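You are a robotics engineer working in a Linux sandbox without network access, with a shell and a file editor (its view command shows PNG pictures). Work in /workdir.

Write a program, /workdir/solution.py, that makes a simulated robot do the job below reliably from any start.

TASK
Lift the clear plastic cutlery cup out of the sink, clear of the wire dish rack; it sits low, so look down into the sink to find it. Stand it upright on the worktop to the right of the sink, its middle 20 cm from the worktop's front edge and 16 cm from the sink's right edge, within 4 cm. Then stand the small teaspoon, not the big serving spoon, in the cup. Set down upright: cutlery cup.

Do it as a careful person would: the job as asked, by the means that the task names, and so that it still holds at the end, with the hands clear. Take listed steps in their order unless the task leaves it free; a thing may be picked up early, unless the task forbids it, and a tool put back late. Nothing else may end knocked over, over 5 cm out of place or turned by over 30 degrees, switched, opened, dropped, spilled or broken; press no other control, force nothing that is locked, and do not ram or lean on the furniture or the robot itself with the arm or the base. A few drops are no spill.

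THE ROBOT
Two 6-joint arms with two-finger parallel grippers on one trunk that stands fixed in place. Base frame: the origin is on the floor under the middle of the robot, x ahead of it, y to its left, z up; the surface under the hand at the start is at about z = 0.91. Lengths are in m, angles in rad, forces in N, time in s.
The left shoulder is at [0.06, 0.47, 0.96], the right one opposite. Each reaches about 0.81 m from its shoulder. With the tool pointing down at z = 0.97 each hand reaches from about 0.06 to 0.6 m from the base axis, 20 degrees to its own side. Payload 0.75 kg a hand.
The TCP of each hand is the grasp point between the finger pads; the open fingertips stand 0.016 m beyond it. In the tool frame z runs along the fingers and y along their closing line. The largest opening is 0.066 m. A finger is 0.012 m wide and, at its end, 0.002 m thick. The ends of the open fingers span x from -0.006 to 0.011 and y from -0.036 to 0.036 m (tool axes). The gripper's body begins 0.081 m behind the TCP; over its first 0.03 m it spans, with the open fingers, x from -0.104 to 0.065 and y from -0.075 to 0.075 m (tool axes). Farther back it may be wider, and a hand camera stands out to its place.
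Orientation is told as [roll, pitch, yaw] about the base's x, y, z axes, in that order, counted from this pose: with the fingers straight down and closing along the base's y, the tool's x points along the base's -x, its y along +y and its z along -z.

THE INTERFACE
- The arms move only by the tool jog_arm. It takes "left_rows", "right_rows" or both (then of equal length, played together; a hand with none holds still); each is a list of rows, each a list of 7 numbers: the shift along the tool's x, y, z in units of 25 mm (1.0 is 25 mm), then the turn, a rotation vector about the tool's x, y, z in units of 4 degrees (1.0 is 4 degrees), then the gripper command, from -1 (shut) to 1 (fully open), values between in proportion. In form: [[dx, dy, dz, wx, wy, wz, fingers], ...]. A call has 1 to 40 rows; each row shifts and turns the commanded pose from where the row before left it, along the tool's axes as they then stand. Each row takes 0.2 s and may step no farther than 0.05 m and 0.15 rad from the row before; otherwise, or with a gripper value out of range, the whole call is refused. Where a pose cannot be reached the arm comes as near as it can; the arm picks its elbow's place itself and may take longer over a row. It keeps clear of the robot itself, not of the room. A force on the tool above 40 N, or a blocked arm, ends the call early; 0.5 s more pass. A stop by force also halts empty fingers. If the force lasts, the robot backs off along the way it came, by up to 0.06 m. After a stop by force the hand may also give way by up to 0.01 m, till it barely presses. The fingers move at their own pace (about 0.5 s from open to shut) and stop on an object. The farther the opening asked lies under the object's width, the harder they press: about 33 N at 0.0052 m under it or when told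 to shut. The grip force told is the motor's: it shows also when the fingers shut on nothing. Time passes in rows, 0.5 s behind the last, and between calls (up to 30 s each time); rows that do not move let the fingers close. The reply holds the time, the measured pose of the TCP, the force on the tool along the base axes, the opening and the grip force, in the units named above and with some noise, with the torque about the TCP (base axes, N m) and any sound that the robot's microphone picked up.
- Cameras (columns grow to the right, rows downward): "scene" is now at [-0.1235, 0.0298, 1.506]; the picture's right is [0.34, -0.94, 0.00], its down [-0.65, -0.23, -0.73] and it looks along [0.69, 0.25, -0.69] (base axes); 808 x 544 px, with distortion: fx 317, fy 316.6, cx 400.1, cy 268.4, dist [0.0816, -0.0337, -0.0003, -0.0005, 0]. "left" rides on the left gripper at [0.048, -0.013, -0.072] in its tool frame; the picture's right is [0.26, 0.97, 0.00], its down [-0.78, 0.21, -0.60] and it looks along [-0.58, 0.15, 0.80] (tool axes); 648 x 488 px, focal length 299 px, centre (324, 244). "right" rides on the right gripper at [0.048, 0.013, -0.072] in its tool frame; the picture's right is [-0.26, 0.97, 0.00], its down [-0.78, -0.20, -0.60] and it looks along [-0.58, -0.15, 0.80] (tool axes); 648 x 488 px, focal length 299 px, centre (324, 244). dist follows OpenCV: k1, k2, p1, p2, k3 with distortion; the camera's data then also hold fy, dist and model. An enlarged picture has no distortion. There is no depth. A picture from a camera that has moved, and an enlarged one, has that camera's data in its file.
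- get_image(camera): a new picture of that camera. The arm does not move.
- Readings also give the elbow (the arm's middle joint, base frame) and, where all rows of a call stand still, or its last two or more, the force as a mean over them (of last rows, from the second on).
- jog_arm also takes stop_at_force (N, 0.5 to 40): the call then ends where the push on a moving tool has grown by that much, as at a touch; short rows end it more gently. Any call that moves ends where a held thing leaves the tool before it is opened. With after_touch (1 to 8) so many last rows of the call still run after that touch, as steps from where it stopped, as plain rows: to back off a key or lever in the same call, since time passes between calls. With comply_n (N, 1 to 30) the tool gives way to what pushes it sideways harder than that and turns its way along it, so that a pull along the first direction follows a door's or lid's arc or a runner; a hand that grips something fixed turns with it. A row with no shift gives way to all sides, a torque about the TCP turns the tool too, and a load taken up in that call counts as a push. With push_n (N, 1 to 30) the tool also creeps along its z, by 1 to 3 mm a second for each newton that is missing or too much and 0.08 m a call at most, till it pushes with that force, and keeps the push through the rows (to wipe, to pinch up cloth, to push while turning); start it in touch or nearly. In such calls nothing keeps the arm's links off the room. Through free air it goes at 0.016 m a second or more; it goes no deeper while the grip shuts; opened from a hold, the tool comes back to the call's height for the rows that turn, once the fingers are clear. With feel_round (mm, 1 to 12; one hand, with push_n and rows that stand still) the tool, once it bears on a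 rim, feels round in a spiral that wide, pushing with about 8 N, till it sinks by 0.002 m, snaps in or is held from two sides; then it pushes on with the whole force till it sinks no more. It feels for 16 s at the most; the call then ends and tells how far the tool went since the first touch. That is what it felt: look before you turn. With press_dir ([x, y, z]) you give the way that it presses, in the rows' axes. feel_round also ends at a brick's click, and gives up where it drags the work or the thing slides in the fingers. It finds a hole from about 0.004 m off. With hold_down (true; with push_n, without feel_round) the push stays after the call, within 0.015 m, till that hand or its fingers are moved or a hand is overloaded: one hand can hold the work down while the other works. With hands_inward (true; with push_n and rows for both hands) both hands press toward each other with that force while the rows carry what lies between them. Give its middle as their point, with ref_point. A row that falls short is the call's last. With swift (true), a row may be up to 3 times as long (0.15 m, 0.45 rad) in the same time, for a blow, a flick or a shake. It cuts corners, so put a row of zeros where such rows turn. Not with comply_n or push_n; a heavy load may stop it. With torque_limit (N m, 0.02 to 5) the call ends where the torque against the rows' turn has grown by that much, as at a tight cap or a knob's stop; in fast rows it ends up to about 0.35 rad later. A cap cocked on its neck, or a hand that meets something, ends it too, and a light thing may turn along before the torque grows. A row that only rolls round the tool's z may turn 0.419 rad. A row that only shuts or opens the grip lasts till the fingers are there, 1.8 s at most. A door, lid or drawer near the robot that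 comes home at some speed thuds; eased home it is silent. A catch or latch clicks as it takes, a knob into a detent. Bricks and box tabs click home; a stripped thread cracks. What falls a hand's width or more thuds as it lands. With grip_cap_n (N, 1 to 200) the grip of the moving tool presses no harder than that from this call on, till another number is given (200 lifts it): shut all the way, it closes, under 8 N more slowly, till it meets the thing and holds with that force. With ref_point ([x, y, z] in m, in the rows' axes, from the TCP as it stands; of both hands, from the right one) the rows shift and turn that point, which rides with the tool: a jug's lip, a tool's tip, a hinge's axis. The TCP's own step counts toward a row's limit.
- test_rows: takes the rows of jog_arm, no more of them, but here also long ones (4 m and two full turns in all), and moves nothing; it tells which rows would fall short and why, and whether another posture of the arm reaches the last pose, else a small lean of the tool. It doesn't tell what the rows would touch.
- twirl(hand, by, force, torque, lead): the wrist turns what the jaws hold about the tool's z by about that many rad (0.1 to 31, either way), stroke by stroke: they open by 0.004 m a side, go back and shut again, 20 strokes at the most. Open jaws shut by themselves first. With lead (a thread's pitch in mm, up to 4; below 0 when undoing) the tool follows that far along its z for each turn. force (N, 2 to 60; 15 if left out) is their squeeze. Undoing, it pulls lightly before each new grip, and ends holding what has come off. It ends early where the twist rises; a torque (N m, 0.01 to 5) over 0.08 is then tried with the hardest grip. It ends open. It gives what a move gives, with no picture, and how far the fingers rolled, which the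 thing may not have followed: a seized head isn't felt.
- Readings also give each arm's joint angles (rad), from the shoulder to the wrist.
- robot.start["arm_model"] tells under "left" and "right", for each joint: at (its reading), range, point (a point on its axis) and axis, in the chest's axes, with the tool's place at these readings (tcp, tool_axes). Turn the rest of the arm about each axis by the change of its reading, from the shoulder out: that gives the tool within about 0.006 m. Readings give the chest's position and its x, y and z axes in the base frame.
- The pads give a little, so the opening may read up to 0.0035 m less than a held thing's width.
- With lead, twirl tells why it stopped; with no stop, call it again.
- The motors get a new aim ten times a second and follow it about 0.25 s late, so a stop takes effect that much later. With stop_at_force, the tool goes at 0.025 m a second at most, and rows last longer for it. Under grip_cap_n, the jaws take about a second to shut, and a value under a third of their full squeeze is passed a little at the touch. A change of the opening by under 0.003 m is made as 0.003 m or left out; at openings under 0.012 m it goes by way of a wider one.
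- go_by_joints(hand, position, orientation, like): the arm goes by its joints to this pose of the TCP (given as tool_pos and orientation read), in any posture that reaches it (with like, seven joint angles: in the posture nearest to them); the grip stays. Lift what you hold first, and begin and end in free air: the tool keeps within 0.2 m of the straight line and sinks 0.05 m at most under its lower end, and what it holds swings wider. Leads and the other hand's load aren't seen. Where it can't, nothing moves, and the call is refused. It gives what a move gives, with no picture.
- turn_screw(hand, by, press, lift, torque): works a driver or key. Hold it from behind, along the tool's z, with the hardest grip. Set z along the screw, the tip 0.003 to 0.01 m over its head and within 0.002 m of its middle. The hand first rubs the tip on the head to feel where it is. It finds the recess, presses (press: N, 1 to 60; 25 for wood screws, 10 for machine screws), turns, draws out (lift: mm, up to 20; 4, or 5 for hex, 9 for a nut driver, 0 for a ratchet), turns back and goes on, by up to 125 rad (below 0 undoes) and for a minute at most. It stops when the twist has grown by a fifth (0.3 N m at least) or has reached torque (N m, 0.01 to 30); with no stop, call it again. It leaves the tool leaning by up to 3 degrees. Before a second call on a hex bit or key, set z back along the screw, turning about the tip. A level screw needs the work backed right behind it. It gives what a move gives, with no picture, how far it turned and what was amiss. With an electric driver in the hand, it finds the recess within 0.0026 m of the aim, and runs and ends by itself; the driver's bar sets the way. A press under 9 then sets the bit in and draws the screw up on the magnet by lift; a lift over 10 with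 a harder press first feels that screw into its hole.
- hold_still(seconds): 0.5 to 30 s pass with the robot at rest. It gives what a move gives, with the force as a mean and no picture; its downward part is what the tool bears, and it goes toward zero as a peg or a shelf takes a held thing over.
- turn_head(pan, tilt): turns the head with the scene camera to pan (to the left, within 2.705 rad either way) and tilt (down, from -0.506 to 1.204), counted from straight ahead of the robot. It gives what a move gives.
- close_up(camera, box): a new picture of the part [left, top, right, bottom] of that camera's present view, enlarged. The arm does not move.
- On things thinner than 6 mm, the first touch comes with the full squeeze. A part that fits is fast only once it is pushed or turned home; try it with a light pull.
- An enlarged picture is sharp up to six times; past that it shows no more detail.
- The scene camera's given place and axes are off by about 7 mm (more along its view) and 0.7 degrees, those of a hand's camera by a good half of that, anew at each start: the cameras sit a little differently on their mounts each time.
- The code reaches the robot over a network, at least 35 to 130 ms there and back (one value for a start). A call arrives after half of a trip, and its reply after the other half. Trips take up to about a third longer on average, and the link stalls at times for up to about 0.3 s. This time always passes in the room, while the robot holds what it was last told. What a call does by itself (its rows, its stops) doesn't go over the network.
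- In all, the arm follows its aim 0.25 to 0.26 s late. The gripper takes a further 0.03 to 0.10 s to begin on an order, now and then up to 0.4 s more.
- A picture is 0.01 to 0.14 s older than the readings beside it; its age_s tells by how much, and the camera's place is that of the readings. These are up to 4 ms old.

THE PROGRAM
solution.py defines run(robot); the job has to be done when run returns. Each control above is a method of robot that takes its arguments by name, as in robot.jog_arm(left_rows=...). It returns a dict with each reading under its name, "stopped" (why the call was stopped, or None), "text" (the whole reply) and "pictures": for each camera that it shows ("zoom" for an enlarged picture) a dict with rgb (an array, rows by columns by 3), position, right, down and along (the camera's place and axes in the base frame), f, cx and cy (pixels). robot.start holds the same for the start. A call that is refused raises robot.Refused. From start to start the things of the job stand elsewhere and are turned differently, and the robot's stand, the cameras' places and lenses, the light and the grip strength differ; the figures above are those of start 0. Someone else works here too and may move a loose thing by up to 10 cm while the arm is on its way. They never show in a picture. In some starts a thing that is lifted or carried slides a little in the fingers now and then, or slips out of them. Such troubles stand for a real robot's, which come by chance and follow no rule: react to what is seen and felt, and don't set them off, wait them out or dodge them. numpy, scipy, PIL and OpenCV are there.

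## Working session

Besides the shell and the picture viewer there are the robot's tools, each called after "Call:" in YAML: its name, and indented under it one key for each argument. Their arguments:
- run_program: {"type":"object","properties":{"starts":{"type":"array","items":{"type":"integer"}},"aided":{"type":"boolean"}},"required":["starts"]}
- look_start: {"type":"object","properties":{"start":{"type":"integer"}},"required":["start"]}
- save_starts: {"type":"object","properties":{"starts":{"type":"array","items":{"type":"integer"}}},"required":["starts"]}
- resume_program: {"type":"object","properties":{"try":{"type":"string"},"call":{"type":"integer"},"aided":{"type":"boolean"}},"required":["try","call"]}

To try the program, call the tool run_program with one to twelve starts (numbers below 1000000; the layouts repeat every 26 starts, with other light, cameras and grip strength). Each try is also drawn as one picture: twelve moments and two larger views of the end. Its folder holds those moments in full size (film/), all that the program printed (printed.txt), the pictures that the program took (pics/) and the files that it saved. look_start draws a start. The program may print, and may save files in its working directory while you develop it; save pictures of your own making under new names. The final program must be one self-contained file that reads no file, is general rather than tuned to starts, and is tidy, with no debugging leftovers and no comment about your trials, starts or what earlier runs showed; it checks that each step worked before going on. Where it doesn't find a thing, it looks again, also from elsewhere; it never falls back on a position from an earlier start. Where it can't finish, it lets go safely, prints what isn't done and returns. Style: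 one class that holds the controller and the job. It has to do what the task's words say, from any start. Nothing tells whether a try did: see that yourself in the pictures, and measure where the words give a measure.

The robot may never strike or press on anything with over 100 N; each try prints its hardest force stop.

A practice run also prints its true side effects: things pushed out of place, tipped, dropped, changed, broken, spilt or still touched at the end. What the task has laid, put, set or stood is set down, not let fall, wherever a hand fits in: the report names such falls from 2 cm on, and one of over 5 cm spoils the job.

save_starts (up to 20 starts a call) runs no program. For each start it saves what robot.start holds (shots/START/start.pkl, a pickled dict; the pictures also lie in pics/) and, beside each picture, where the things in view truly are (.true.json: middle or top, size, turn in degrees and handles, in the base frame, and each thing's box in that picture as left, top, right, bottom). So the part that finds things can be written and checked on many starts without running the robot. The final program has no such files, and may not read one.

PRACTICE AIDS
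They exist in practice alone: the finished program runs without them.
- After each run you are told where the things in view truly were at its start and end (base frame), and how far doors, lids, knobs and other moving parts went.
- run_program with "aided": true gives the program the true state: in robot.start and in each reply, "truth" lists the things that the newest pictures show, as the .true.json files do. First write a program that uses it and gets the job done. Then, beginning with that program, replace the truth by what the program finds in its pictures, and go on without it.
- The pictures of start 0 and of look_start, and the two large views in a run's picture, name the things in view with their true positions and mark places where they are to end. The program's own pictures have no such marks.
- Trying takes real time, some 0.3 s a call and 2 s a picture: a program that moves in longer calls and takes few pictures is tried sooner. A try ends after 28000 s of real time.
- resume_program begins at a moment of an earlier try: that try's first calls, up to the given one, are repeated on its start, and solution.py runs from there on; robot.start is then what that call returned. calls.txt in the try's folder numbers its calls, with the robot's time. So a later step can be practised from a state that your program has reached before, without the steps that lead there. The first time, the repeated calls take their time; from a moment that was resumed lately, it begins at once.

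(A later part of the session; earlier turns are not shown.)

```bash
cd /workdir && cat build.sh && wc -l src/*.py
```

```text
#!/bin/bash
cat src/*.py "$@" > solution.py
  196 src/10_geometry.py
  229 src/20_camera.py
  188 src/30_shapes.py
   79 src/40_grasps.py
  364 src/50_control.py
  366 src/60_job.py
 1422 total
```

```bash
cd /workdir && cat src/10_geometry.py src/20_camera.py
```

```text
"""Take the cutlery cup out of the sink, stand it on the worktop and stand the teaspoon in it.

Poses are 4 x 4 matrices in the base frame; most helpers also take whole arrays of them.
"""
import itertools
from types import SimpleNamespace as Record

import cv2
import numpy as np
from scipy import ndimage
from scipy.optimize import least_squares
from scipy.spatial.transform import Rotation

HANDS = ("left", "right")
X, Y, Z = np.eye(3)

# The job: worktop height, and the cup's place from the front edge and from the sink.
TOP = 0.91
FROM_EDGE, FROM_SINK = 0.20, 0.16
CLUTTER = 0.50  # tall and transparent things stand farther back than this from the edge

# The arms.
TOOL_DOWN = np.diag([-1.0, 1.0, -1.0])
JOINTS = [0, 1, 3, 4, 5, 6]
SAG = np.radians([0.0, 1.2, 0.35, 0.0, 0.0, 0.0])
FRICTION = np.radians([0.17, 0.95, 0.38, 0.15, 0.28, 0.18])
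EASY_RANGE = np.array([[-2.0, 2.0], [-1.3, 1.2], [0.65, 2.7], [-2.6, 2.6], [0.2, 2.16], [-3.0, 3.0]])
OPEN, SHUT = 0.066, 0.0
FINGERTIP = np.array([0.0037, 0.0, 0.016])
TIP_CORNERS = np.array([[x, y, 0.016] for y in (-0.033, 0.033) for x in (0.0085, -0.001)])
FINGERS = np.array([[0.003 + i * x, j * y, z] for x, y, z in ((0.005, 0.021, 0.016), (0.011, 0.034, -0.02),
                    (0.017, 0.048, -0.05)) for i in (-1, 1) for j in (-1, 0, 1)])
BODY = np.array([[x, y, z] for x in (-0.106, -0.05, 0.01, 0.067) for y in (-0.077, -0.026, 0.026, 0.077)
                 for z in (-0.08, -0.125)] + [[0.06, y, -0.062] for y in (-0.03, 0.03)])

# The cup, from the middle of its foot: the hook is on its -y side.
CUP_HEIGHT, CUP_FLOOR, CUP_TAPER = 0.108, 0.006, np.radians(8)

# The teaspoon, from the worktop under its middle: the bowl is toward +x.
SPOON_HALF = 0.07
SPOON_TIP = np.array([SPOON_HALF, 0, 0.009])


# ---------------------------------------------------------------- geometry

def require(condition, trouble):
    if not condition:
        raise RuntimeError(trouble)


def norm(v):
    return np.linalg.norm(v, axis=-1)


def unit(v):
    return v / np.maximum(norm(v), 1e-12)[..., None]


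def apply(R, v):
    return np.einsum("...ij,...j->...i", R, v)


def transposed(R):
    return np.swapaxes(R, -1, -2)


def turn(axis, angle):
    """Rotation matrices about a unit axis, for any array of angles."""
    K = np.cross(np.eye(3), axis)
    angle = np.asarray(angle, float)[..., None, None]
    return np.eye(3) + np.sin(angle) * K + (1 - np.cos(angle)) * (K @ K)


def from_rotvec(v):
    return Rotation.from_rotvec(v).as_matrix()


def to_rotvec(R):
    return Rotation.from_matrix(R).as_rotvec()


def heading(v):
    return np.arctan2(v[..., 1], v[..., 0])


def frame(R, p):
    T = np.zeros(np.broadcast_shapes(np.shape(R)[:-2], np.shape(p)[:-1]) + (4, 4))
    T[..., :3, :3], T[..., :3, 3], T[..., 3, 3] = R, p, 1
    return T


def origin(T):
    return T[..., :3, 3]


def axes(T):
    return T[..., :3, :3]


def inverted(T):
    return frame(transposed(axes(T)), -apply(transposed(axes(T)), origin(T)))


def placed(T, points):
    """Points given in the frame T, as the base sees them."""
    return points @ transposed(axes(T)) + (origin(T)[..., None, :] if T.ndim > 2 else origin(T))


def shifted(T, shift):
    return frame(axes(T), origin(T) + shift)


def levelled(T, height):
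    """The upright pose with the same place and heading, at the given height."""
    return frame(turn(Z, heading(axes(T)[:, 0])), [*origin(T)[:2], height])


def backed(T, distance):
    """A tool pose drawn back along its fingers."""
    return shifted(T, -distance * axes(T)[..., 2])


def nudged(T, change):
    """A pose shifted and turned a little in its own axes."""
    return T @ frame(from_rotvec(change[..., 3:]), change[..., :3])


def difference(start, end):
    """Shift and rotation vector from one pose to another, in the first one's axes."""
    step = inverted(start) @ end
    return np.concatenate([origin(step), to_rotvec(axes(step))], -1)


def between(start, end, shares):
    """Poses at the given shares of the straight way from one pose to another."""
    return nudged(start, np.asarray(shares)[:, None] * difference(start, end))


def eased(count):
    """Shares of a way for rows that start and end gently."""
    speed = np.minimum(np.minimum(np.arange(count), np.arange(count)[::-1]) + 1, 3)
    return np.cumsum(speed) / speed.sum()


# -------------------------------------------------------------- kinematics

def read_arm(model, chest):
    """Shoulder, link lengths and joint senses of one arm."""
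    points, at = np.array(model["point"]) + chest, model["at"]
    upper = points[3] - points[1]
    lean = np.arctan2(np.cross(Z, upper) @ model["axis"][1], upper[2])
    return Record(shoulder=points[1], sense=np.sign(model["axis"][0][2]), upper=norm(upper),
                  crank=lean - at[1], fore=norm(points[5] - points[3]),
                  hand=norm(np.array(model["tcp"]) + chest - points[5]))


def elbow_of(arm, q):
    return arm.shoulder + arm.upper * (turn(Z, arm.sense * q[..., 0]) @ turn(Y, q[..., 1] + arm.crank))[..., 2]


def forward(arm, q):
    """Tool pose at the joint angles q."""
    fore = turn(Z, arm.sense * q[..., 0]) @ turn(Y, q[..., 1] + q[..., 2])
    R = fore @ turn(Z, arm.sense * q[..., 3]) @ turn(Y, q[..., 4]) @ turn(Z, arm.sense * q[..., 5])
    return frame(R, elbow_of(arm, q) + arm.fore * fore[..., 2] + arm.hand * R[..., 2])


def inverse(arm, T):
    """Joint angles for a tool pose, with the elbow up; NaN out of reach."""
    w = origin(backed(T, arm.hand)) - arm.shoulder
    d = norm(w)
    with np.errstate(invalid="ignore"):
        lift = np.arccos((arm.upper ** 2 + d ** 2 - arm.fore ** 2) / (2 * arm.upper * d))
        drop = np.arccos((arm.fore ** 2 + d ** 2 - arm.upper ** 2) / (2 * arm.fore * d))
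    slope = np.arccos(w[..., 2] / d)
    shoulder = slope - lift - arm.crank
    W = transposed(turn(Z, heading(w)) @ turn(Y, slope + drop)) @ axes(T)
    roll = heading(W[..., 2])
    V = turn(Z, -roll) @ W
    return np.stack([arm.sense * heading(w), shoulder, slope + drop - shoulder, arm.sense * roll,
                     np.arctan2(V[..., 0, 2], V[..., 2, 2]),
                     arm.sense * np.arctan2(V[..., 1, 0], V[..., 1, 1])], -1)


def slack(q):
    """Least angle that the joints have left before a limit, full stretch or a straight wrist."""
    return np.nan_to_num(np.minimum(q - EASY_RANGE[:, 0], EASY_RANGE[:, 1] - q).min(-1), nan=-1.0)


def gap(beside, above):
    """Signed distance to an upright prism, from the distances beside it and above it."""
    return np.where((beside > 0) & (above > 0), np.hypot(beside, above), np.maximum(beside, above))


def log(*words):
    print(*words, file=open("log.txt", "a"))


# ----------------------------------------------------------------- cameras

def make_view(picture, camera, q):
    """A picture with its camera's pose as told; calibration corrects `pose` later."""
    R = from_rotvec(to_rotvec(np.array([picture["right"], picture["down"], picture["along"]]).T))
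    told = frame(R, np.array(picture["position"], float))
    return Record(camera=camera, q=q, rgb=np.asarray(picture["rgb"]), dist=picture.get("dist"),
                  f=np.array([picture["f"], picture.get("fy") or picture["f"]]),
                  centre=np.array([picture["cx"], picture["cy"]]) - 0.5, told=told, pose=told)


def altered(view, **fields):
    return Record(**{**vars(view), **fields})


def project(view, points):
    """Pixels of base-frame points."""
    local = (points - origin(view.pose)) @ axes(view.pose)
    n = local[..., :2] / np.maximum(local[..., 2:], 1e-4)
    if view.dist is not None:
        r2 = np.minimum((n ** 2).sum(-1, keepdims=True), 2.6)
        n = n * (1 + r2 * (view.dist[0] + r2 * (view.dist[1] + r2 * view.dist[4])))
    return n * view.f + view.centre


def in_picture(view, pixels, border=1):
    return ((pixels >= border) & (pixels <= np.array(view.rgb.shape[1::-1]) - 1 - border)).all(-1)


def sample(image, pixels):
    """Bilinear image values at an array of pixels."""
    flat = np.clip(pixels, -1e4, 1e4).reshape(-1, 2).astype(np.float32)
    padded = np.pad(flat, ((0, -len(flat) % 1024), (0, 0))).reshape(-1, 1024, 2)
    values = cv2.remap(image, padded, None, cv2.INTER_LINEAR, borderMode=cv2.BORDER_REPLICATE)
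    return values.reshape(-1, *image.shape[2:])[:len(flat)].reshape(pixels.shape[:-1] + image.shape[2:])


def plane_grid(T, low, high, step):
    """Points of a rectangle that spans low..high along the first two axes of the frame T."""
    a, b = np.meshgrid(np.arange(low[0], high[0], step), np.arange(low[1], high[1], step), indexing="ij")
    return placed(T, np.stack([a, b, 0 * a], -1))


def rectify(view, grid):
    """The picture as seen on a grid of points, and which of them it covers."""
    pixels = project(view, grid)
    return sample(view.rgb, pixels).astype(np.float32), in_picture(view, pixels)


def on_plane(eye, rays, height):
    return eye + rays * ((height - eye[..., 2:]) / rays[..., 2:])


def blur(image, sigma):
    return cv2.GaussianBlur(image, (0, 0), sigma)


def masked_blur(image, mask, sigma):
    weight = mask.astype(np.float32).reshape(mask.shape + (1,) * (image.ndim - 2))
    return blur(image * weight, sigma) / (blur(weight, sigma).reshape(weight.shape) + 1e-6)


# ------------------------------------------------------------- the worktop

def find_sink_corner(view):
    """Frame at the sink's front right corner: bright worktop outside, dark basin inside."""
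    step, length, band = 0.005, 56, 8
    kernel = np.zeros((length + band, length + band), np.float32)
    kernel[:band, band:] = kernel[band:, :band] = 1
    kernel[band:2 * band, band:] = kernel[band:, band:2 * band] = -1
    best, corner = 0.6, None
    for yaw in np.radians(np.arange(-15, 16, 2.5)):
        grid = plane_grid(frame(turn(Z, yaw), TOP * Z), (0.15, -0.6), (1.0, 1.0), step)
        colour, seen = rectify(view, grid)
        score = cv2.matchTemplate(colour.mean(-1), kernel, cv2.TM_CCOEFF_NORMED, mask=np.abs(kernel))
        contrast = cv2.matchTemplate(colour.mean(-1), kernel, cv2.TM_CCORR) / (kernel > 0).sum()
        score = np.where((contrast > 25) & seen[band:1 - length, band:1 - length], np.nan_to_num(score), 0)
        i, j = np.unravel_index(score.argmax(), score.shape)
        if score[i, j] > best:
            best, corner = score[i, j], frame(turn(Z, yaw), grid[i + band, j + band])
    return corner


def find_border(view, start, along, bright, span, reach):
    """A point on a straight border whose bright side lies toward `bright`, and its direction."""
    plane = frame(np.array([along, bright, Z]).T, start)
    grid = plane_grid(plane, (span[0], reach[0]), (span[1], reach[1]), 0.001)
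    colour, seen = rectify(view, grid)
    grey = cv2.GaussianBlur(colour.mean(-1), (0, 0), sigmaX=1.0, sigmaY=3.0)
    inside = ndimage.minimum_filter1d(grey, 24, axis=1)
    rise = np.zeros_like(grey)
    rise[:, 2:-15] = np.minimum(grey[:, 4:-13], inside[:, 17:]) - grey[:, :-17]
    rise *= ndimage.minimum_filter1d(seen, 30, axis=1)
    rows = np.arange(0, len(grid), 4)
    rows = rows[rise[rows].max(1) > 20]
    if len(rows) < 12:
        return None
    points = grid[rows, rise[rows].argmax(1)]
    pairs = np.random.default_rng(0).integers(len(points), size=(300, 2))
    ways = unit(points[pairs[:, 0]] - points[pairs[:, 1]])
    close = norm(np.cross(points - points[pairs[:, :1]], ways[:, None])) < 0.002
    close &= (np.abs(ways @ along) > 0.997)[:, None]
    chosen = points[close[close.sum(1).argmax()]]
    if len(chosen) < 12:
        return None
    way = np.linalg.svd(chosen - chosen.mean(0))[2][0]
    return Record(point=chosen.mean(0), way=way * np.sign(way @ along), support=len(chosen))


def find_things(view, grid):
    """Cells of a 2 mm grid that differ from the worktop by more than its specks and shadows do."""
    colour, seen = rectify(view, grid)
    colour = cv2.medianBlur(colour.astype(np.uint8), 7).astype(np.float32) + 8
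    plain = np.median(colour[seen], 0)
    shade = colour / plain
    tint = norm(shade / shade.mean(-1, keepdims=True) - 1)
    return ndimage.binary_opening(seen & ((tint > 0.17) | (shade.mean(-1) < 0.4)), np.ones((9, 9)))


# -------------------------------------------------------- self-calibration

def speckles(view, grid, allowed):
    """Features of the worktop's pattern: their camera rays and descriptors."""
    colour, seen = rectify(view, grid)
    grey, eye = colour.mean(-1), origin(view.pose)
    fineness = norm(grid - eye) ** 1.5 / np.sqrt(eye[2] - TOP) / view.f[0]
    usable = seen & allowed & (fineness < 0.002)
    if usable.sum() < 3000:
        return None
    usable &= ndimage.minimum_filter(blur(grey, 2.0) > 0.55 * np.percentile(grey[usable], 80), 11)
    detail = masked_blur(grey, usable, 0.7) - masked_blur(grey, usable, 6.0)
    detail /= np.sqrt(masked_blur(detail ** 2, usable, 25.0)) + 0.7
    image = np.clip(128 + 32 * detail * usable, 0, 255).astype(np.uint8)
    sift = cv2.SIFT_create(2500)
    places = {(round(k.pt[0], 1), round(k.pt[1], 1)) for k in sift.detect(image, usable.astype(np.uint8))
              if k.size < 9}
    if len(places) < 20:
        return None
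    keys, words = sift.compute(image, [cv2.KeyPoint(u, v, 5.0, 0) for u, v in sorted(places)])
    cells = np.array([k.pt for k in keys])
    points = grid[0, 0] + cells[:, 1:] * (grid[1, 0] - grid[0, 0]) + cells[:, :1] * (grid[0, 1] - grid[0, 0])
    return Record(places=points[:, :2].astype(np.float32), rays=unit((points - eye) @ axes(view.pose)),
                  words=unit(words - words.mean(0)))


def match_speckles(a, b):
    """Rays of two views that meet the same specks of the worktop."""
    if a is None or b is None:
        return None
    alike = a.words @ b.words.T
    for axis in (0, 1):
        alike[np.abs(a.places[:, axis, None] - b.places[:, axis]) > 0.07] = -1
    j = alike.argmax(1)
    i = np.flatnonzero((alike.argmax(0)[j] == np.arange(len(j))) & (alike.max(1) > 0.62))
    if len(i) < 15:
        return None
    _, agree = cv2.findHomography(a.places[i], b.places[j[i]], cv2.RANSAC, 0.001, maxIters=4000)
    if agree is None or agree.sum() < 15:
        return None
    i = i[agree[:, 0] > 0]
    i = i[np.linspace(0, len(i) - 1, min(len(i), 30)).astype(int)]
    return a.rays[i], b.rays[j[i]]


def fingertip_corners(view):
    """Pixels of the four corners of the open fingertips, in the order of TIP_CORNERS."""
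    grey = cv2.cvtColor(view.rgb, cv2.COLOR_RGB2GRAY)
    mirrored = view.camera == "left"
    grey = grey[:, ::-1] if mirrored else grey
    corners = []
    for (u0, u1, v0, v1), ways in (((150, 290, 160, 270), (-77, -10)), ((380, 520, 115, 225), (-132, 165))):
        patch = cv2.resize(grey[v0:v1, u0:u1], None, fx=3, fy=3, interpolation=cv2.INTER_CUBIC)
        dark = cv2.threshold(patch, 0, 1, cv2.THRESH_BINARY_INV | cv2.THRESH_OTSU)[1]
        labels, _ = ndimage.label(dark)
        v, u = np.nonzero(labels == np.bincount(labels[dark > 0], minlength=1).argmax())
        for way in np.radians(ways):
            out = u * np.cos(way) + v * np.sin(way)
            tip = out > out.max() - 1
            corners.append([(u[tip].mean() - 1) / 3 + u0, (v[tip].mean() - 1) / 3 + v0])
    corners = np.array(corners)
    if mirrored:
        corners = corners[[2, 3, 0, 1]] * [-1, 1] + [grey.shape[1] - 1, 0]
    return corners


def mount_shift(view, tool):
    """How far a hand camera sits off its told place, from the open fingertips; None if unclear."""
    seen, tips = fingertip_corners(view), placed(tool, TIP_CORNERS)
    fit = least_squares(lambda shift: (project(view, tips - axes(view.pose) @ shift) - seen).ravel(), np.zeros(3))
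    return fit.x if np.abs(fit.fun).max() < 2.0 and norm(fit.x) < 0.016 else None


def corrected(view, arms, errors):
    """A camera's true pose, given its arm's six joint offsets and its six mounting errors."""
    error, pose = errors[view.camera], view.told
    if view.camera in arms:
        arm = arms[view.camera]
        pose = forward(arm, view.q + error[:6]) @ inverted(forward(arm, view.q)) @ pose
    return nudged(pose, error[6:])


def solve_errors(views, matches, arms):
    """The errors of arms and cameras under which all views agree on the worktop's specks."""
    cameras = (*HANDS, "scene")
    mean = np.zeros((3, 12))
    spread = np.array([[*np.radians([2, 0.6, 0.6, 4, 1, 4]), *[0.004] * 3, *np.radians([0.4] * 3)]] * 2
                      + [[*[0] * 6, 0.007, 0.007, 0.01, *np.radians([0.7] * 3)]])
    play = np.array([*[0.0007] * 3, *np.radians([0.1] * 3)])
    for k, hand in enumerate(HANDS):
        shifts = [mount_shift(v, forward(arms[hand], v.q)) for v in views if v.camera == hand]
        shifts = [shift for shift in shifts if shift is not None]
        if shifts:
            mean[k, 6:9], spread[k, 6:9] = np.median(shifts, 0), 0.0007
    which = np.concatenate([np.tile(pair, (len(rays[0]), 1)) for pair, rays in matches.items()])
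    rays = np.concatenate([np.stack(rays, 1) for rays in matches.values()])

    def errors_of(x):
        return dict(zip(cameras, mean + spread * x[:36].reshape(3, 12)))

    def residuals(x):
        errors = errors_of(x)
        poses = nudged(np.array([corrected(v, arms, errors) for v in views]), play * x[36:].reshape(-1, 6))[which]
        spots = on_plane(origin(poses), apply(axes(poses), rays), TOP)
        apart = (spots[:, 0, :2] - spots[:, 1, :2]) / (0.002 * norm(norm(spots - origin(poses))))[:, None]
        return np.r_[x, (apart / (1 + apart ** 2 / 4) ** 0.25).ravel()]

    return errors_of(least_squares(residuals, np.zeros(36 + 6 * len(views)), max_nfev=10).x)
```

```bash
cd /workdir && cat src/30_shapes.py src/40_grasps.py
```

```text
# ------------------------------------------------- finding things by edges

def rounded(corners, radii):
    """Outline of a counter-clockwise polygon with rounded corners."""
    corners, points = np.array(corners), []
    for before, corner, after, radius in zip(np.roll(corners, 1, 0), corners, np.roll(corners, -1, 0), radii):
        a, b = unit(corner - before), unit(after - corner)
        bend = np.arccos(a @ b)
        middle = corner + radius / np.cos(bend / 2) * unit(b - a)
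        angles = heading(a) - np.pi / 2 + np.linspace(0, bend, 9)
        points += list(middle + radius * np.stack([np.cos(angles), np.sin(angles)], -1))
    return np.array(points + points[:1])


def outline(*lines):
    """Points, directions and weights from (polyline, heights, spacing, weight as an edge, weight as dark)."""
    points, ways, weights = [], [], []
    for line, height, spacing, *weight in lines:
        line = np.column_stack([line, np.broadcast_to(height, len(line))])
        length = np.r_[0, np.cumsum(norm(np.diff(line, axis=0)))]
        marks = np.linspace(0, length[-1], round(length[-1] / spacing) + 1)
        ends = np.stack([np.interp(marks, length, values) for values in line.T], -1)
        points += list((ends[1:] + ends[:-1]) / 2)
        ways += list(unit(np.diff(ends, axis=0)))
        weights += [weight] * (len(ends) - 1)
    edges, shades = np.array(weights).T
    return Record(points=np.array(points), ways=np.array(ways), edges=edges, shades=shades)


def oval(middle, radii):
    angles = np.linspace(0, 2 * np.pi, 41)
    return middle + np.stack([np.cos(angles), np.sin(angles)], -1) * radii


def cup_shape():
    """Both edges of the rim, the hook, and the holes in the floor."""
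    lines = []
    for inset in (0.0, 0.0029):
        far, near, side, cut = 0.047 - inset, 0.0545 - inset, 0.0487 - inset, 0.0737 - 1.41 * inset
        rim = rounded([(far, -side), (far, side), (-near, side), (-near, near - cut), (side - cut, -side)],
                      np.array([0.013, 0.013, 0.013, 0.028, 0.028]) - inset)
        lines.append((rim, CUP_HEIGHT, 0.004, 1.0, 0))
    hook = [(0.0165, -0.05), (0.0165, -0.067), (-0.0165, -0.067), (-0.0165, -0.05)]
    lines.append((hook, CUP_HEIGHT, 0.0033, 1.5, 0))
    for row, column in itertools.product(range(6), range(7)):
        if row + column > 1:
            lines.append((oval([0.0099 * (row - 2.5), 0.00795 * (column - 3)], 0.0022), CUP_FLOOR, 0.0035, 0.4, 0))
    shape = outline(*lines)
    shape.name, shape.level, shape.middle = "cutlery cup", CUP_HEIGHT, CUP_HEIGHT / 2 * Z
    shape.lowest = np.array([[x, y, 0] for x in (-0.035, 0.035) for y in (-0.035, 0.035)])
    shape.ajar, shape.sure, shape.rocks = 0.036, 0.38, 1
    return shape


def spoon_shape():
    """Handle and bowl, darker than the worktop; a handle longer than a teaspoon's counts against it."""
    x = np.array([-0.069, -0.0675, -0.064, -0.055, -0.04, -0.015, 0.005, 0.016, 0.022])
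    y = np.array([0.0, 0.0029, 0.0042, 0.0043, 0.0038, 0.0028, 0.0021, 0.0019, 0.0022])
    z = np.array([0.004, 0.0035, 0.003, 0.003, 0.0045, 0.0085, 0.012, 0.013, 0.0115])
    lines = [(oval([0.046, 0], np.array([0.0235, 0.0143]) + out), 0.0095, spacing, edge, dark)
             for out, spacing, edge, dark in ((0, 0.002, 1, 0), (-0.004, 0.004, 0, 2), (0.007, 0.0063, 0, -2))]
    lines += [(np.stack([x, 0 * y], -1), z, 0.003, 0, 3), ([(-0.1, 0), (-0.076, 0)], 0.004, 0.003, 0, -2)]
    for side in (-1, 1):
        lines.append((np.stack([x, side * y], -1), z, 0.002, 1, 0))
        lines.append((np.stack([x, side * (y + 0.007)], -1), z, 0.006, 0, -2.5))
    shape = outline(*lines)
    shape.name, shape.level, shape.middle = "teaspoon", 0.008, 0.007 * Z
    shape.lowest = np.linspace(-SPOON_HALF, SPOON_HALF, 5)[:, None] * X
    shape.ajar, shape.sure, shape.rocks = 0.024, 0.7, 8
    return shape


def edge_field(colour):
    """Edge strength 0..1 as a vector at twice the edge's angle, and the darkness 0..1 of narrow things."""
    level = blur(np.log(colour.astype(np.float32) + 40), 0.9)
    across, down = (cv2.Sobel(level, -1, *order, scale=1 / 8) for order in ((1, 0), (0, 1)))
    field = np.stack([(down ** 2 - across ** 2).mean(-1), -2 * (across * down).mean(-1)], -1)
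    strength = np.sqrt(norm(field))[..., None]
    dark = cv2.morphologyEx(level.mean(-1), cv2.MORPH_BLACKHAT, np.ones((61, 61), np.uint8))
    return np.dstack([field / (strength * (strength + 0.015) + 1e-9), np.minimum(dark / 0.5, 1)])


def doubled(ways):
    ways = unit(ways)
    return np.stack([ways[..., 0] ** 2 - ways[..., 1] ** 2, 2 * ways[..., 0] * ways[..., 1]], -1)


def unhidden(view, pixels):
    return in_picture(view, pixels) & (sample(view.hidden, pixels) == 0)


def search(view, shape, base, low, high, keep=3):
    """Likely upright poses of a shape with its foot on a rectangle of the frame `base`."""
    step, reach = 0.0015, 70
    plane = shifted(base, shape.level * Z)
    grid = plane_grid(plane, np.array(low) - reach * step, np.array(high) + reach * step, step / 2)
    pixels = project(view, grid)
    field = edge_field(sample(view.rgb, pixels)) * cv2.erode(unhidden(view, pixels).astype(np.uint8), None)[..., None]
    field = blur(field, 2.0)[::2, ::2].copy()
    near = np.abs(shape.points[:, 2] - shape.level) < 0.02
    middle = frame(axes(base), grid.mean((0, 1)) - shape.level * Z)
    eye, found = origin(view.pose), []
    for R in turn(Z, np.radians(np.arange(0, 360, 4))):
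        points = on_plane(eye, placed(middle, shape.points[near] @ R.T) - eye, plane[2, 3])
        cells = np.rint(placed(inverted(middle), points)[:, :2] / step).astype(int) + reach
        template = np.zeros((2 * reach + 1, 2 * reach + 1, 3), np.float32)
        values = np.column_stack([doubled((shape.ways @ R.T)[:, 1::-1]) * shape.edges[:, None], shape.shades])[near]
        np.add.at(template, tuple(np.clip(cells, 0, 2 * reach).T), values)
        score = cv2.matchTemplate(field, template, cv2.TM_CCORR)
        i, j = np.unravel_index(score.argmax(), score.shape)
        found.append((score[i, j], base @ frame(R, [low[0] + i * step, low[1] + j * step, 0])))
    scores = np.array([score for score, _ in found])
    peaks = np.where(scores == ndimage.maximum_filter1d(scores, 5, mode="wrap"), scores, -np.inf)
    return [found[k][1] for k in np.argsort(-peaks)[:keep]]


def edge_maps(view, point):
    """A view's edge field at 0.5 mm a pixel around a point: sharp, soft and very soft."""
    scale = min(norm(point - origin(view.pose)) / view.f[0] / 0.0005, 1.5)
    image = cv2.resize(view.rgb, None, fx=scale, fy=scale,
                       interpolation=cv2.INTER_AREA if scale < 1 else cv2.INTER_CUBIC)
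    clear = cv2.erode(cv2.resize(1 - view.hidden, image.shape[1::-1]), None, borderValue=0)[..., None]
    field = np.concatenate([edge_field(image) * clear, clear], -1).astype(np.float32)
    return Record(view=view, scale=scale, levels=[field, blur(field, 2.0), blur(field, 5.0)])


def edge_support(maps, shape, poses, level):
    """For each pose, the weight of its edges that the views bear out, and of those they can see."""
    points, ahead = placed(poses, shape.points), placed(poses, shape.points + 0.001 * shape.ways)
    support = visible = 0
    for m in maps:
        pixels = project(m.view, points)
        values = sample(m.levels[level], (pixels + 0.5) * m.scale - 0.5)
        along = (values[..., :2] * doubled(project(m.view, ahead) - pixels)).sum(-1)
        support = support + along @ shape.edges + values[..., 2] @ shape.shades
        visible = visible + values[..., 3] @ shape.edges
    return support / shape.edges.sum(), visible / shape.edges.sum()


def fit(views, shape, guesses, spread, hinge=None):
    """The pose near one of the guesses whose edges the views bear out best.

    `spread` is how far it may be off along and about the axes of `hinge`, a frame on the shape.
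    """
    maps = [edge_maps(view, placed(guesses[0], shape.level * Z)) for view in views]
    hinge = frame(np.eye(3), shape.middle) if hinge is None else hinge
    random, results = np.random.default_rng(0), []
    for guess in guesses:
        mean, scatter = np.zeros(6), np.eye(6)
        for level in (2, 2, 2, 1, 1, 1, 1, 0, 0, 0, 0):
            tries = random.multivariate_normal(mean, scatter, 300)
            support, visible = edge_support(maps, shape, nudged(guess @ hinge, tries * spread) @ inverted(hinge), level)
            merit = support - 0.1 * visible - 0.003 * (tries ** 2).sum(1)
            best = tries[np.argsort(-merit)[:24]]
            scatter = 0.3 * scatter + 0.7 * (best - mean).T @ (best - mean) / len(best)
            mean = best.mean(0)
        pose = nudged(guess @ hinge, mean * spread) @ inverted(hinge)
        support, visible = (value[0] for value in edge_support(maps, shape, pose[None], 0))
        results.append(Record(pose=pose, support=support, visible=visible, quality=support / (visible + 0.03)))
    return max(results, key=lambda result: result.support - 0.1 * result.visible)


def arm_outlines(arm, q, opening):
    """Groups of points whose hulls cover the two fingers, the gripper's body and the links."""
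    tool = forward(arm, q)
    finger = np.array([[0.0037 + i * x, opening / 2 + y, z] for x, out, z in (
        (0.007, 0.004, 0.018), (0.014, 0.024, -0.025), (0.024, 0.046, -0.045)) for i in (-1, 1) for y in (-0.001, out)])
    cube = np.array(list(itertools.product((-0.04, 0.04), repeat=3)))
    joints = [origin(backed(tool, 0.12)), origin(backed(tool, arm.hand)), elbow_of(arm, q), arm.shoulder]
    links = [np.concatenate([a + cube, b + cube]) for a, b in zip(joints, joints[1:])]
    return [placed(tool, finger), placed(tool, finger * [1, -1, 1]), placed(tool, BODY), *links]


def changes(view, earlier):
    """A view that is plain grey except where it differs from an earlier one of the same scene."""
    ratio = (view.rgb + 20.0) / (earlier.rgb + 20.0)
    return altered(view, rgb=np.clip(200 * ratio / np.median(ratio, (0, 1)) - 20, 0, 255).astype(np.uint8))


def covered(view, groups):
    """Mask of the pixels that the hulls of the groups of points cover."""
    mask = np.zeros(view.rgb.shape[:2], np.uint8)
    for points in groups:
        pixels = np.clip(project(view, points), -3e4, 3e4).astype(np.int32)
        cv2.fillConvexPoly(mask, cv2.convexHull(pixels), 1)
    return mask


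# ------------------------------------------------------- grasps and places

def cup_grasps():
    """Pinches of the three walls without the hook, leaning within the wall's plane."""
    grasps, costs, walls = [], [], []
    for (wall, middle, out), lean, flip in itertools.product(((0, -0.003, 0.0465), (-90, 0.0, 0.045), (90, 0.014, 0.0525)),
                                                        np.radians(np.arange(-48, 49, 8)), (0, np.pi)):
        face = frame(turn(Z, np.radians(wall)), 0) @ frame(turn(X, -CUP_TAPER), [middle, out, CUP_HEIGHT])
        grasps.append(face @ frame(turn(Y, -lean) @ turn(Z, flip) @ TOOL_DOWN, [0.012 * np.sin(lean), 0, -0.02 * np.cos(lean)]))
        costs.append(0.3 * lean ** 2 + 8 * abs(middle))
        walls.append(wall)
    return Record(poses=np.array(grasps), costs=np.array(costs), walls=np.array(walls))


def spoon_grasps():
    """Pinches across the handle with the fingertips on the worktop; only at the neck may they lean sideways."""
    grasps, costs, alongs = [], [], []
    for (along, height), lean, cant, flip in itertools.product(
            ((-0.04, 0.0045), (-0.02, 0.0078), (0.005, 0.012)), np.radians(np.arange(-45, 46, 15)),
            np.radians([0, -14, 14, -28, 28]), (0, np.pi)):
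        if along > 0 or cant == 0:
            R = turn(X, cant) @ turn(Y, -lean) @ turn(Z, flip) @ TOOL_DOWN
            depth = (height - 0.005 * abs(np.sin(lean)) - 0.013 * abs(np.sin(cant))) / -R[2, 2]
            grasps.append(frame(R, [along, 0, height] + R @ (depth * Z - FINGERTIP)))
            costs.append(0.4 * lean ** 2 + 2.0 * abs(cant) + 5 * (0.005 - along))
            alongs.append(along)
    return Record(poses=np.array(grasps), costs=np.array(costs), alongs=np.array(alongs))


def upright(points, count):
    """Every one of the points with every one of so many headings."""
    headings = turn(Z, np.arange(count) * 2 * np.pi / count)
    return frame(headings, np.reshape(points, (-1, 1, 3))).reshape(-1, 4, 4)


def standing_in(cup):
    """Poses of the spoon with its bowl on the cup's floor and its back leaning toward the rim."""
    return np.concatenate([cup @ upright(np.zeros(3), 24) @ frame(turn(Y, np.radians(90 - lean)), [-off, 0, CUP_FLOOR + 0.002])
                           @ frame(np.eye(3), -SPOON_TIP) for lean, off in ((15, 0.005), (7, 0.01))])


def entering(spoons):
    """The same with the bowl over the rim and the handle swung back toward the hand."""
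    R = turn(Y, np.radians(20))
    return shifted(spoons @ frame(R, SPOON_TIP - R @ SPOON_TIP), (CUP_HEIGHT + 0.025) * Z)


def leaning_in(cup, count):
    """Random poses of a spoon that leans from the cup's floor against its rim."""
    random = np.random.default_rng(0)
    tips = np.column_stack([random.uniform(-0.028, 0.028, (count, 2)), np.full(count, CUP_FLOOR)])
    out = turn(Z, random.uniform(0, 2 * np.pi, count))[..., 0]
    down = unit(tips - 0.044 * out / np.maximum(np.abs(out).max(1, keepdims=True), 0.8) - [-0.004, 0, CUP_HEIGHT])
    R = turn(Z, heading(down)) @ turn(Y, -np.arcsin(down[:, 2])) @ turn(X, random.uniform(0, 2 * np.pi, count))
    return cup @ frame(R, tips) @ frame(np.eye(3), -SPOON_TIP)


def around_cup(cup):
    """Points whose hull holds the cup and the handle of a spoon in it."""
    return placed(cup, np.concatenate([oval(0, radius) @ [X, Y] + height * Z
                                       for radius, height in ((0.045, 0), (0.07, CUP_HEIGHT), (0.07, 0.14))]))


def from_cup(points, cup):
    """Distance from the cup's walls and hook."""
    x, y, z = np.moveaxis(placed(inverted(cup), points), -1, 0)
    wall = np.maximum(np.abs(x + 0.004) - 0.05, np.abs(y) - 0.048) + CUP_TAPER * np.maximum(CUP_HEIGHT - z, 0)
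    hook = np.max([np.abs(x) - 0.017, np.abs(y + 0.058) - 0.01, 0.08 - z], 0)
    return gap(np.minimum(np.abs(wall), hook), z - CUP_HEIGHT)


def from_spoon(points, spoon):
    """Distance from the middle line of a lying spoon."""
    if spoon is None:
        return np.ones(points.shape[:-1])
    x, y, _ = np.moveaxis(placed(inverted(spoon), points), -1, 0)
    return np.hypot(np.maximum(np.abs(x) - SPOON_HALF, 0), y)
```

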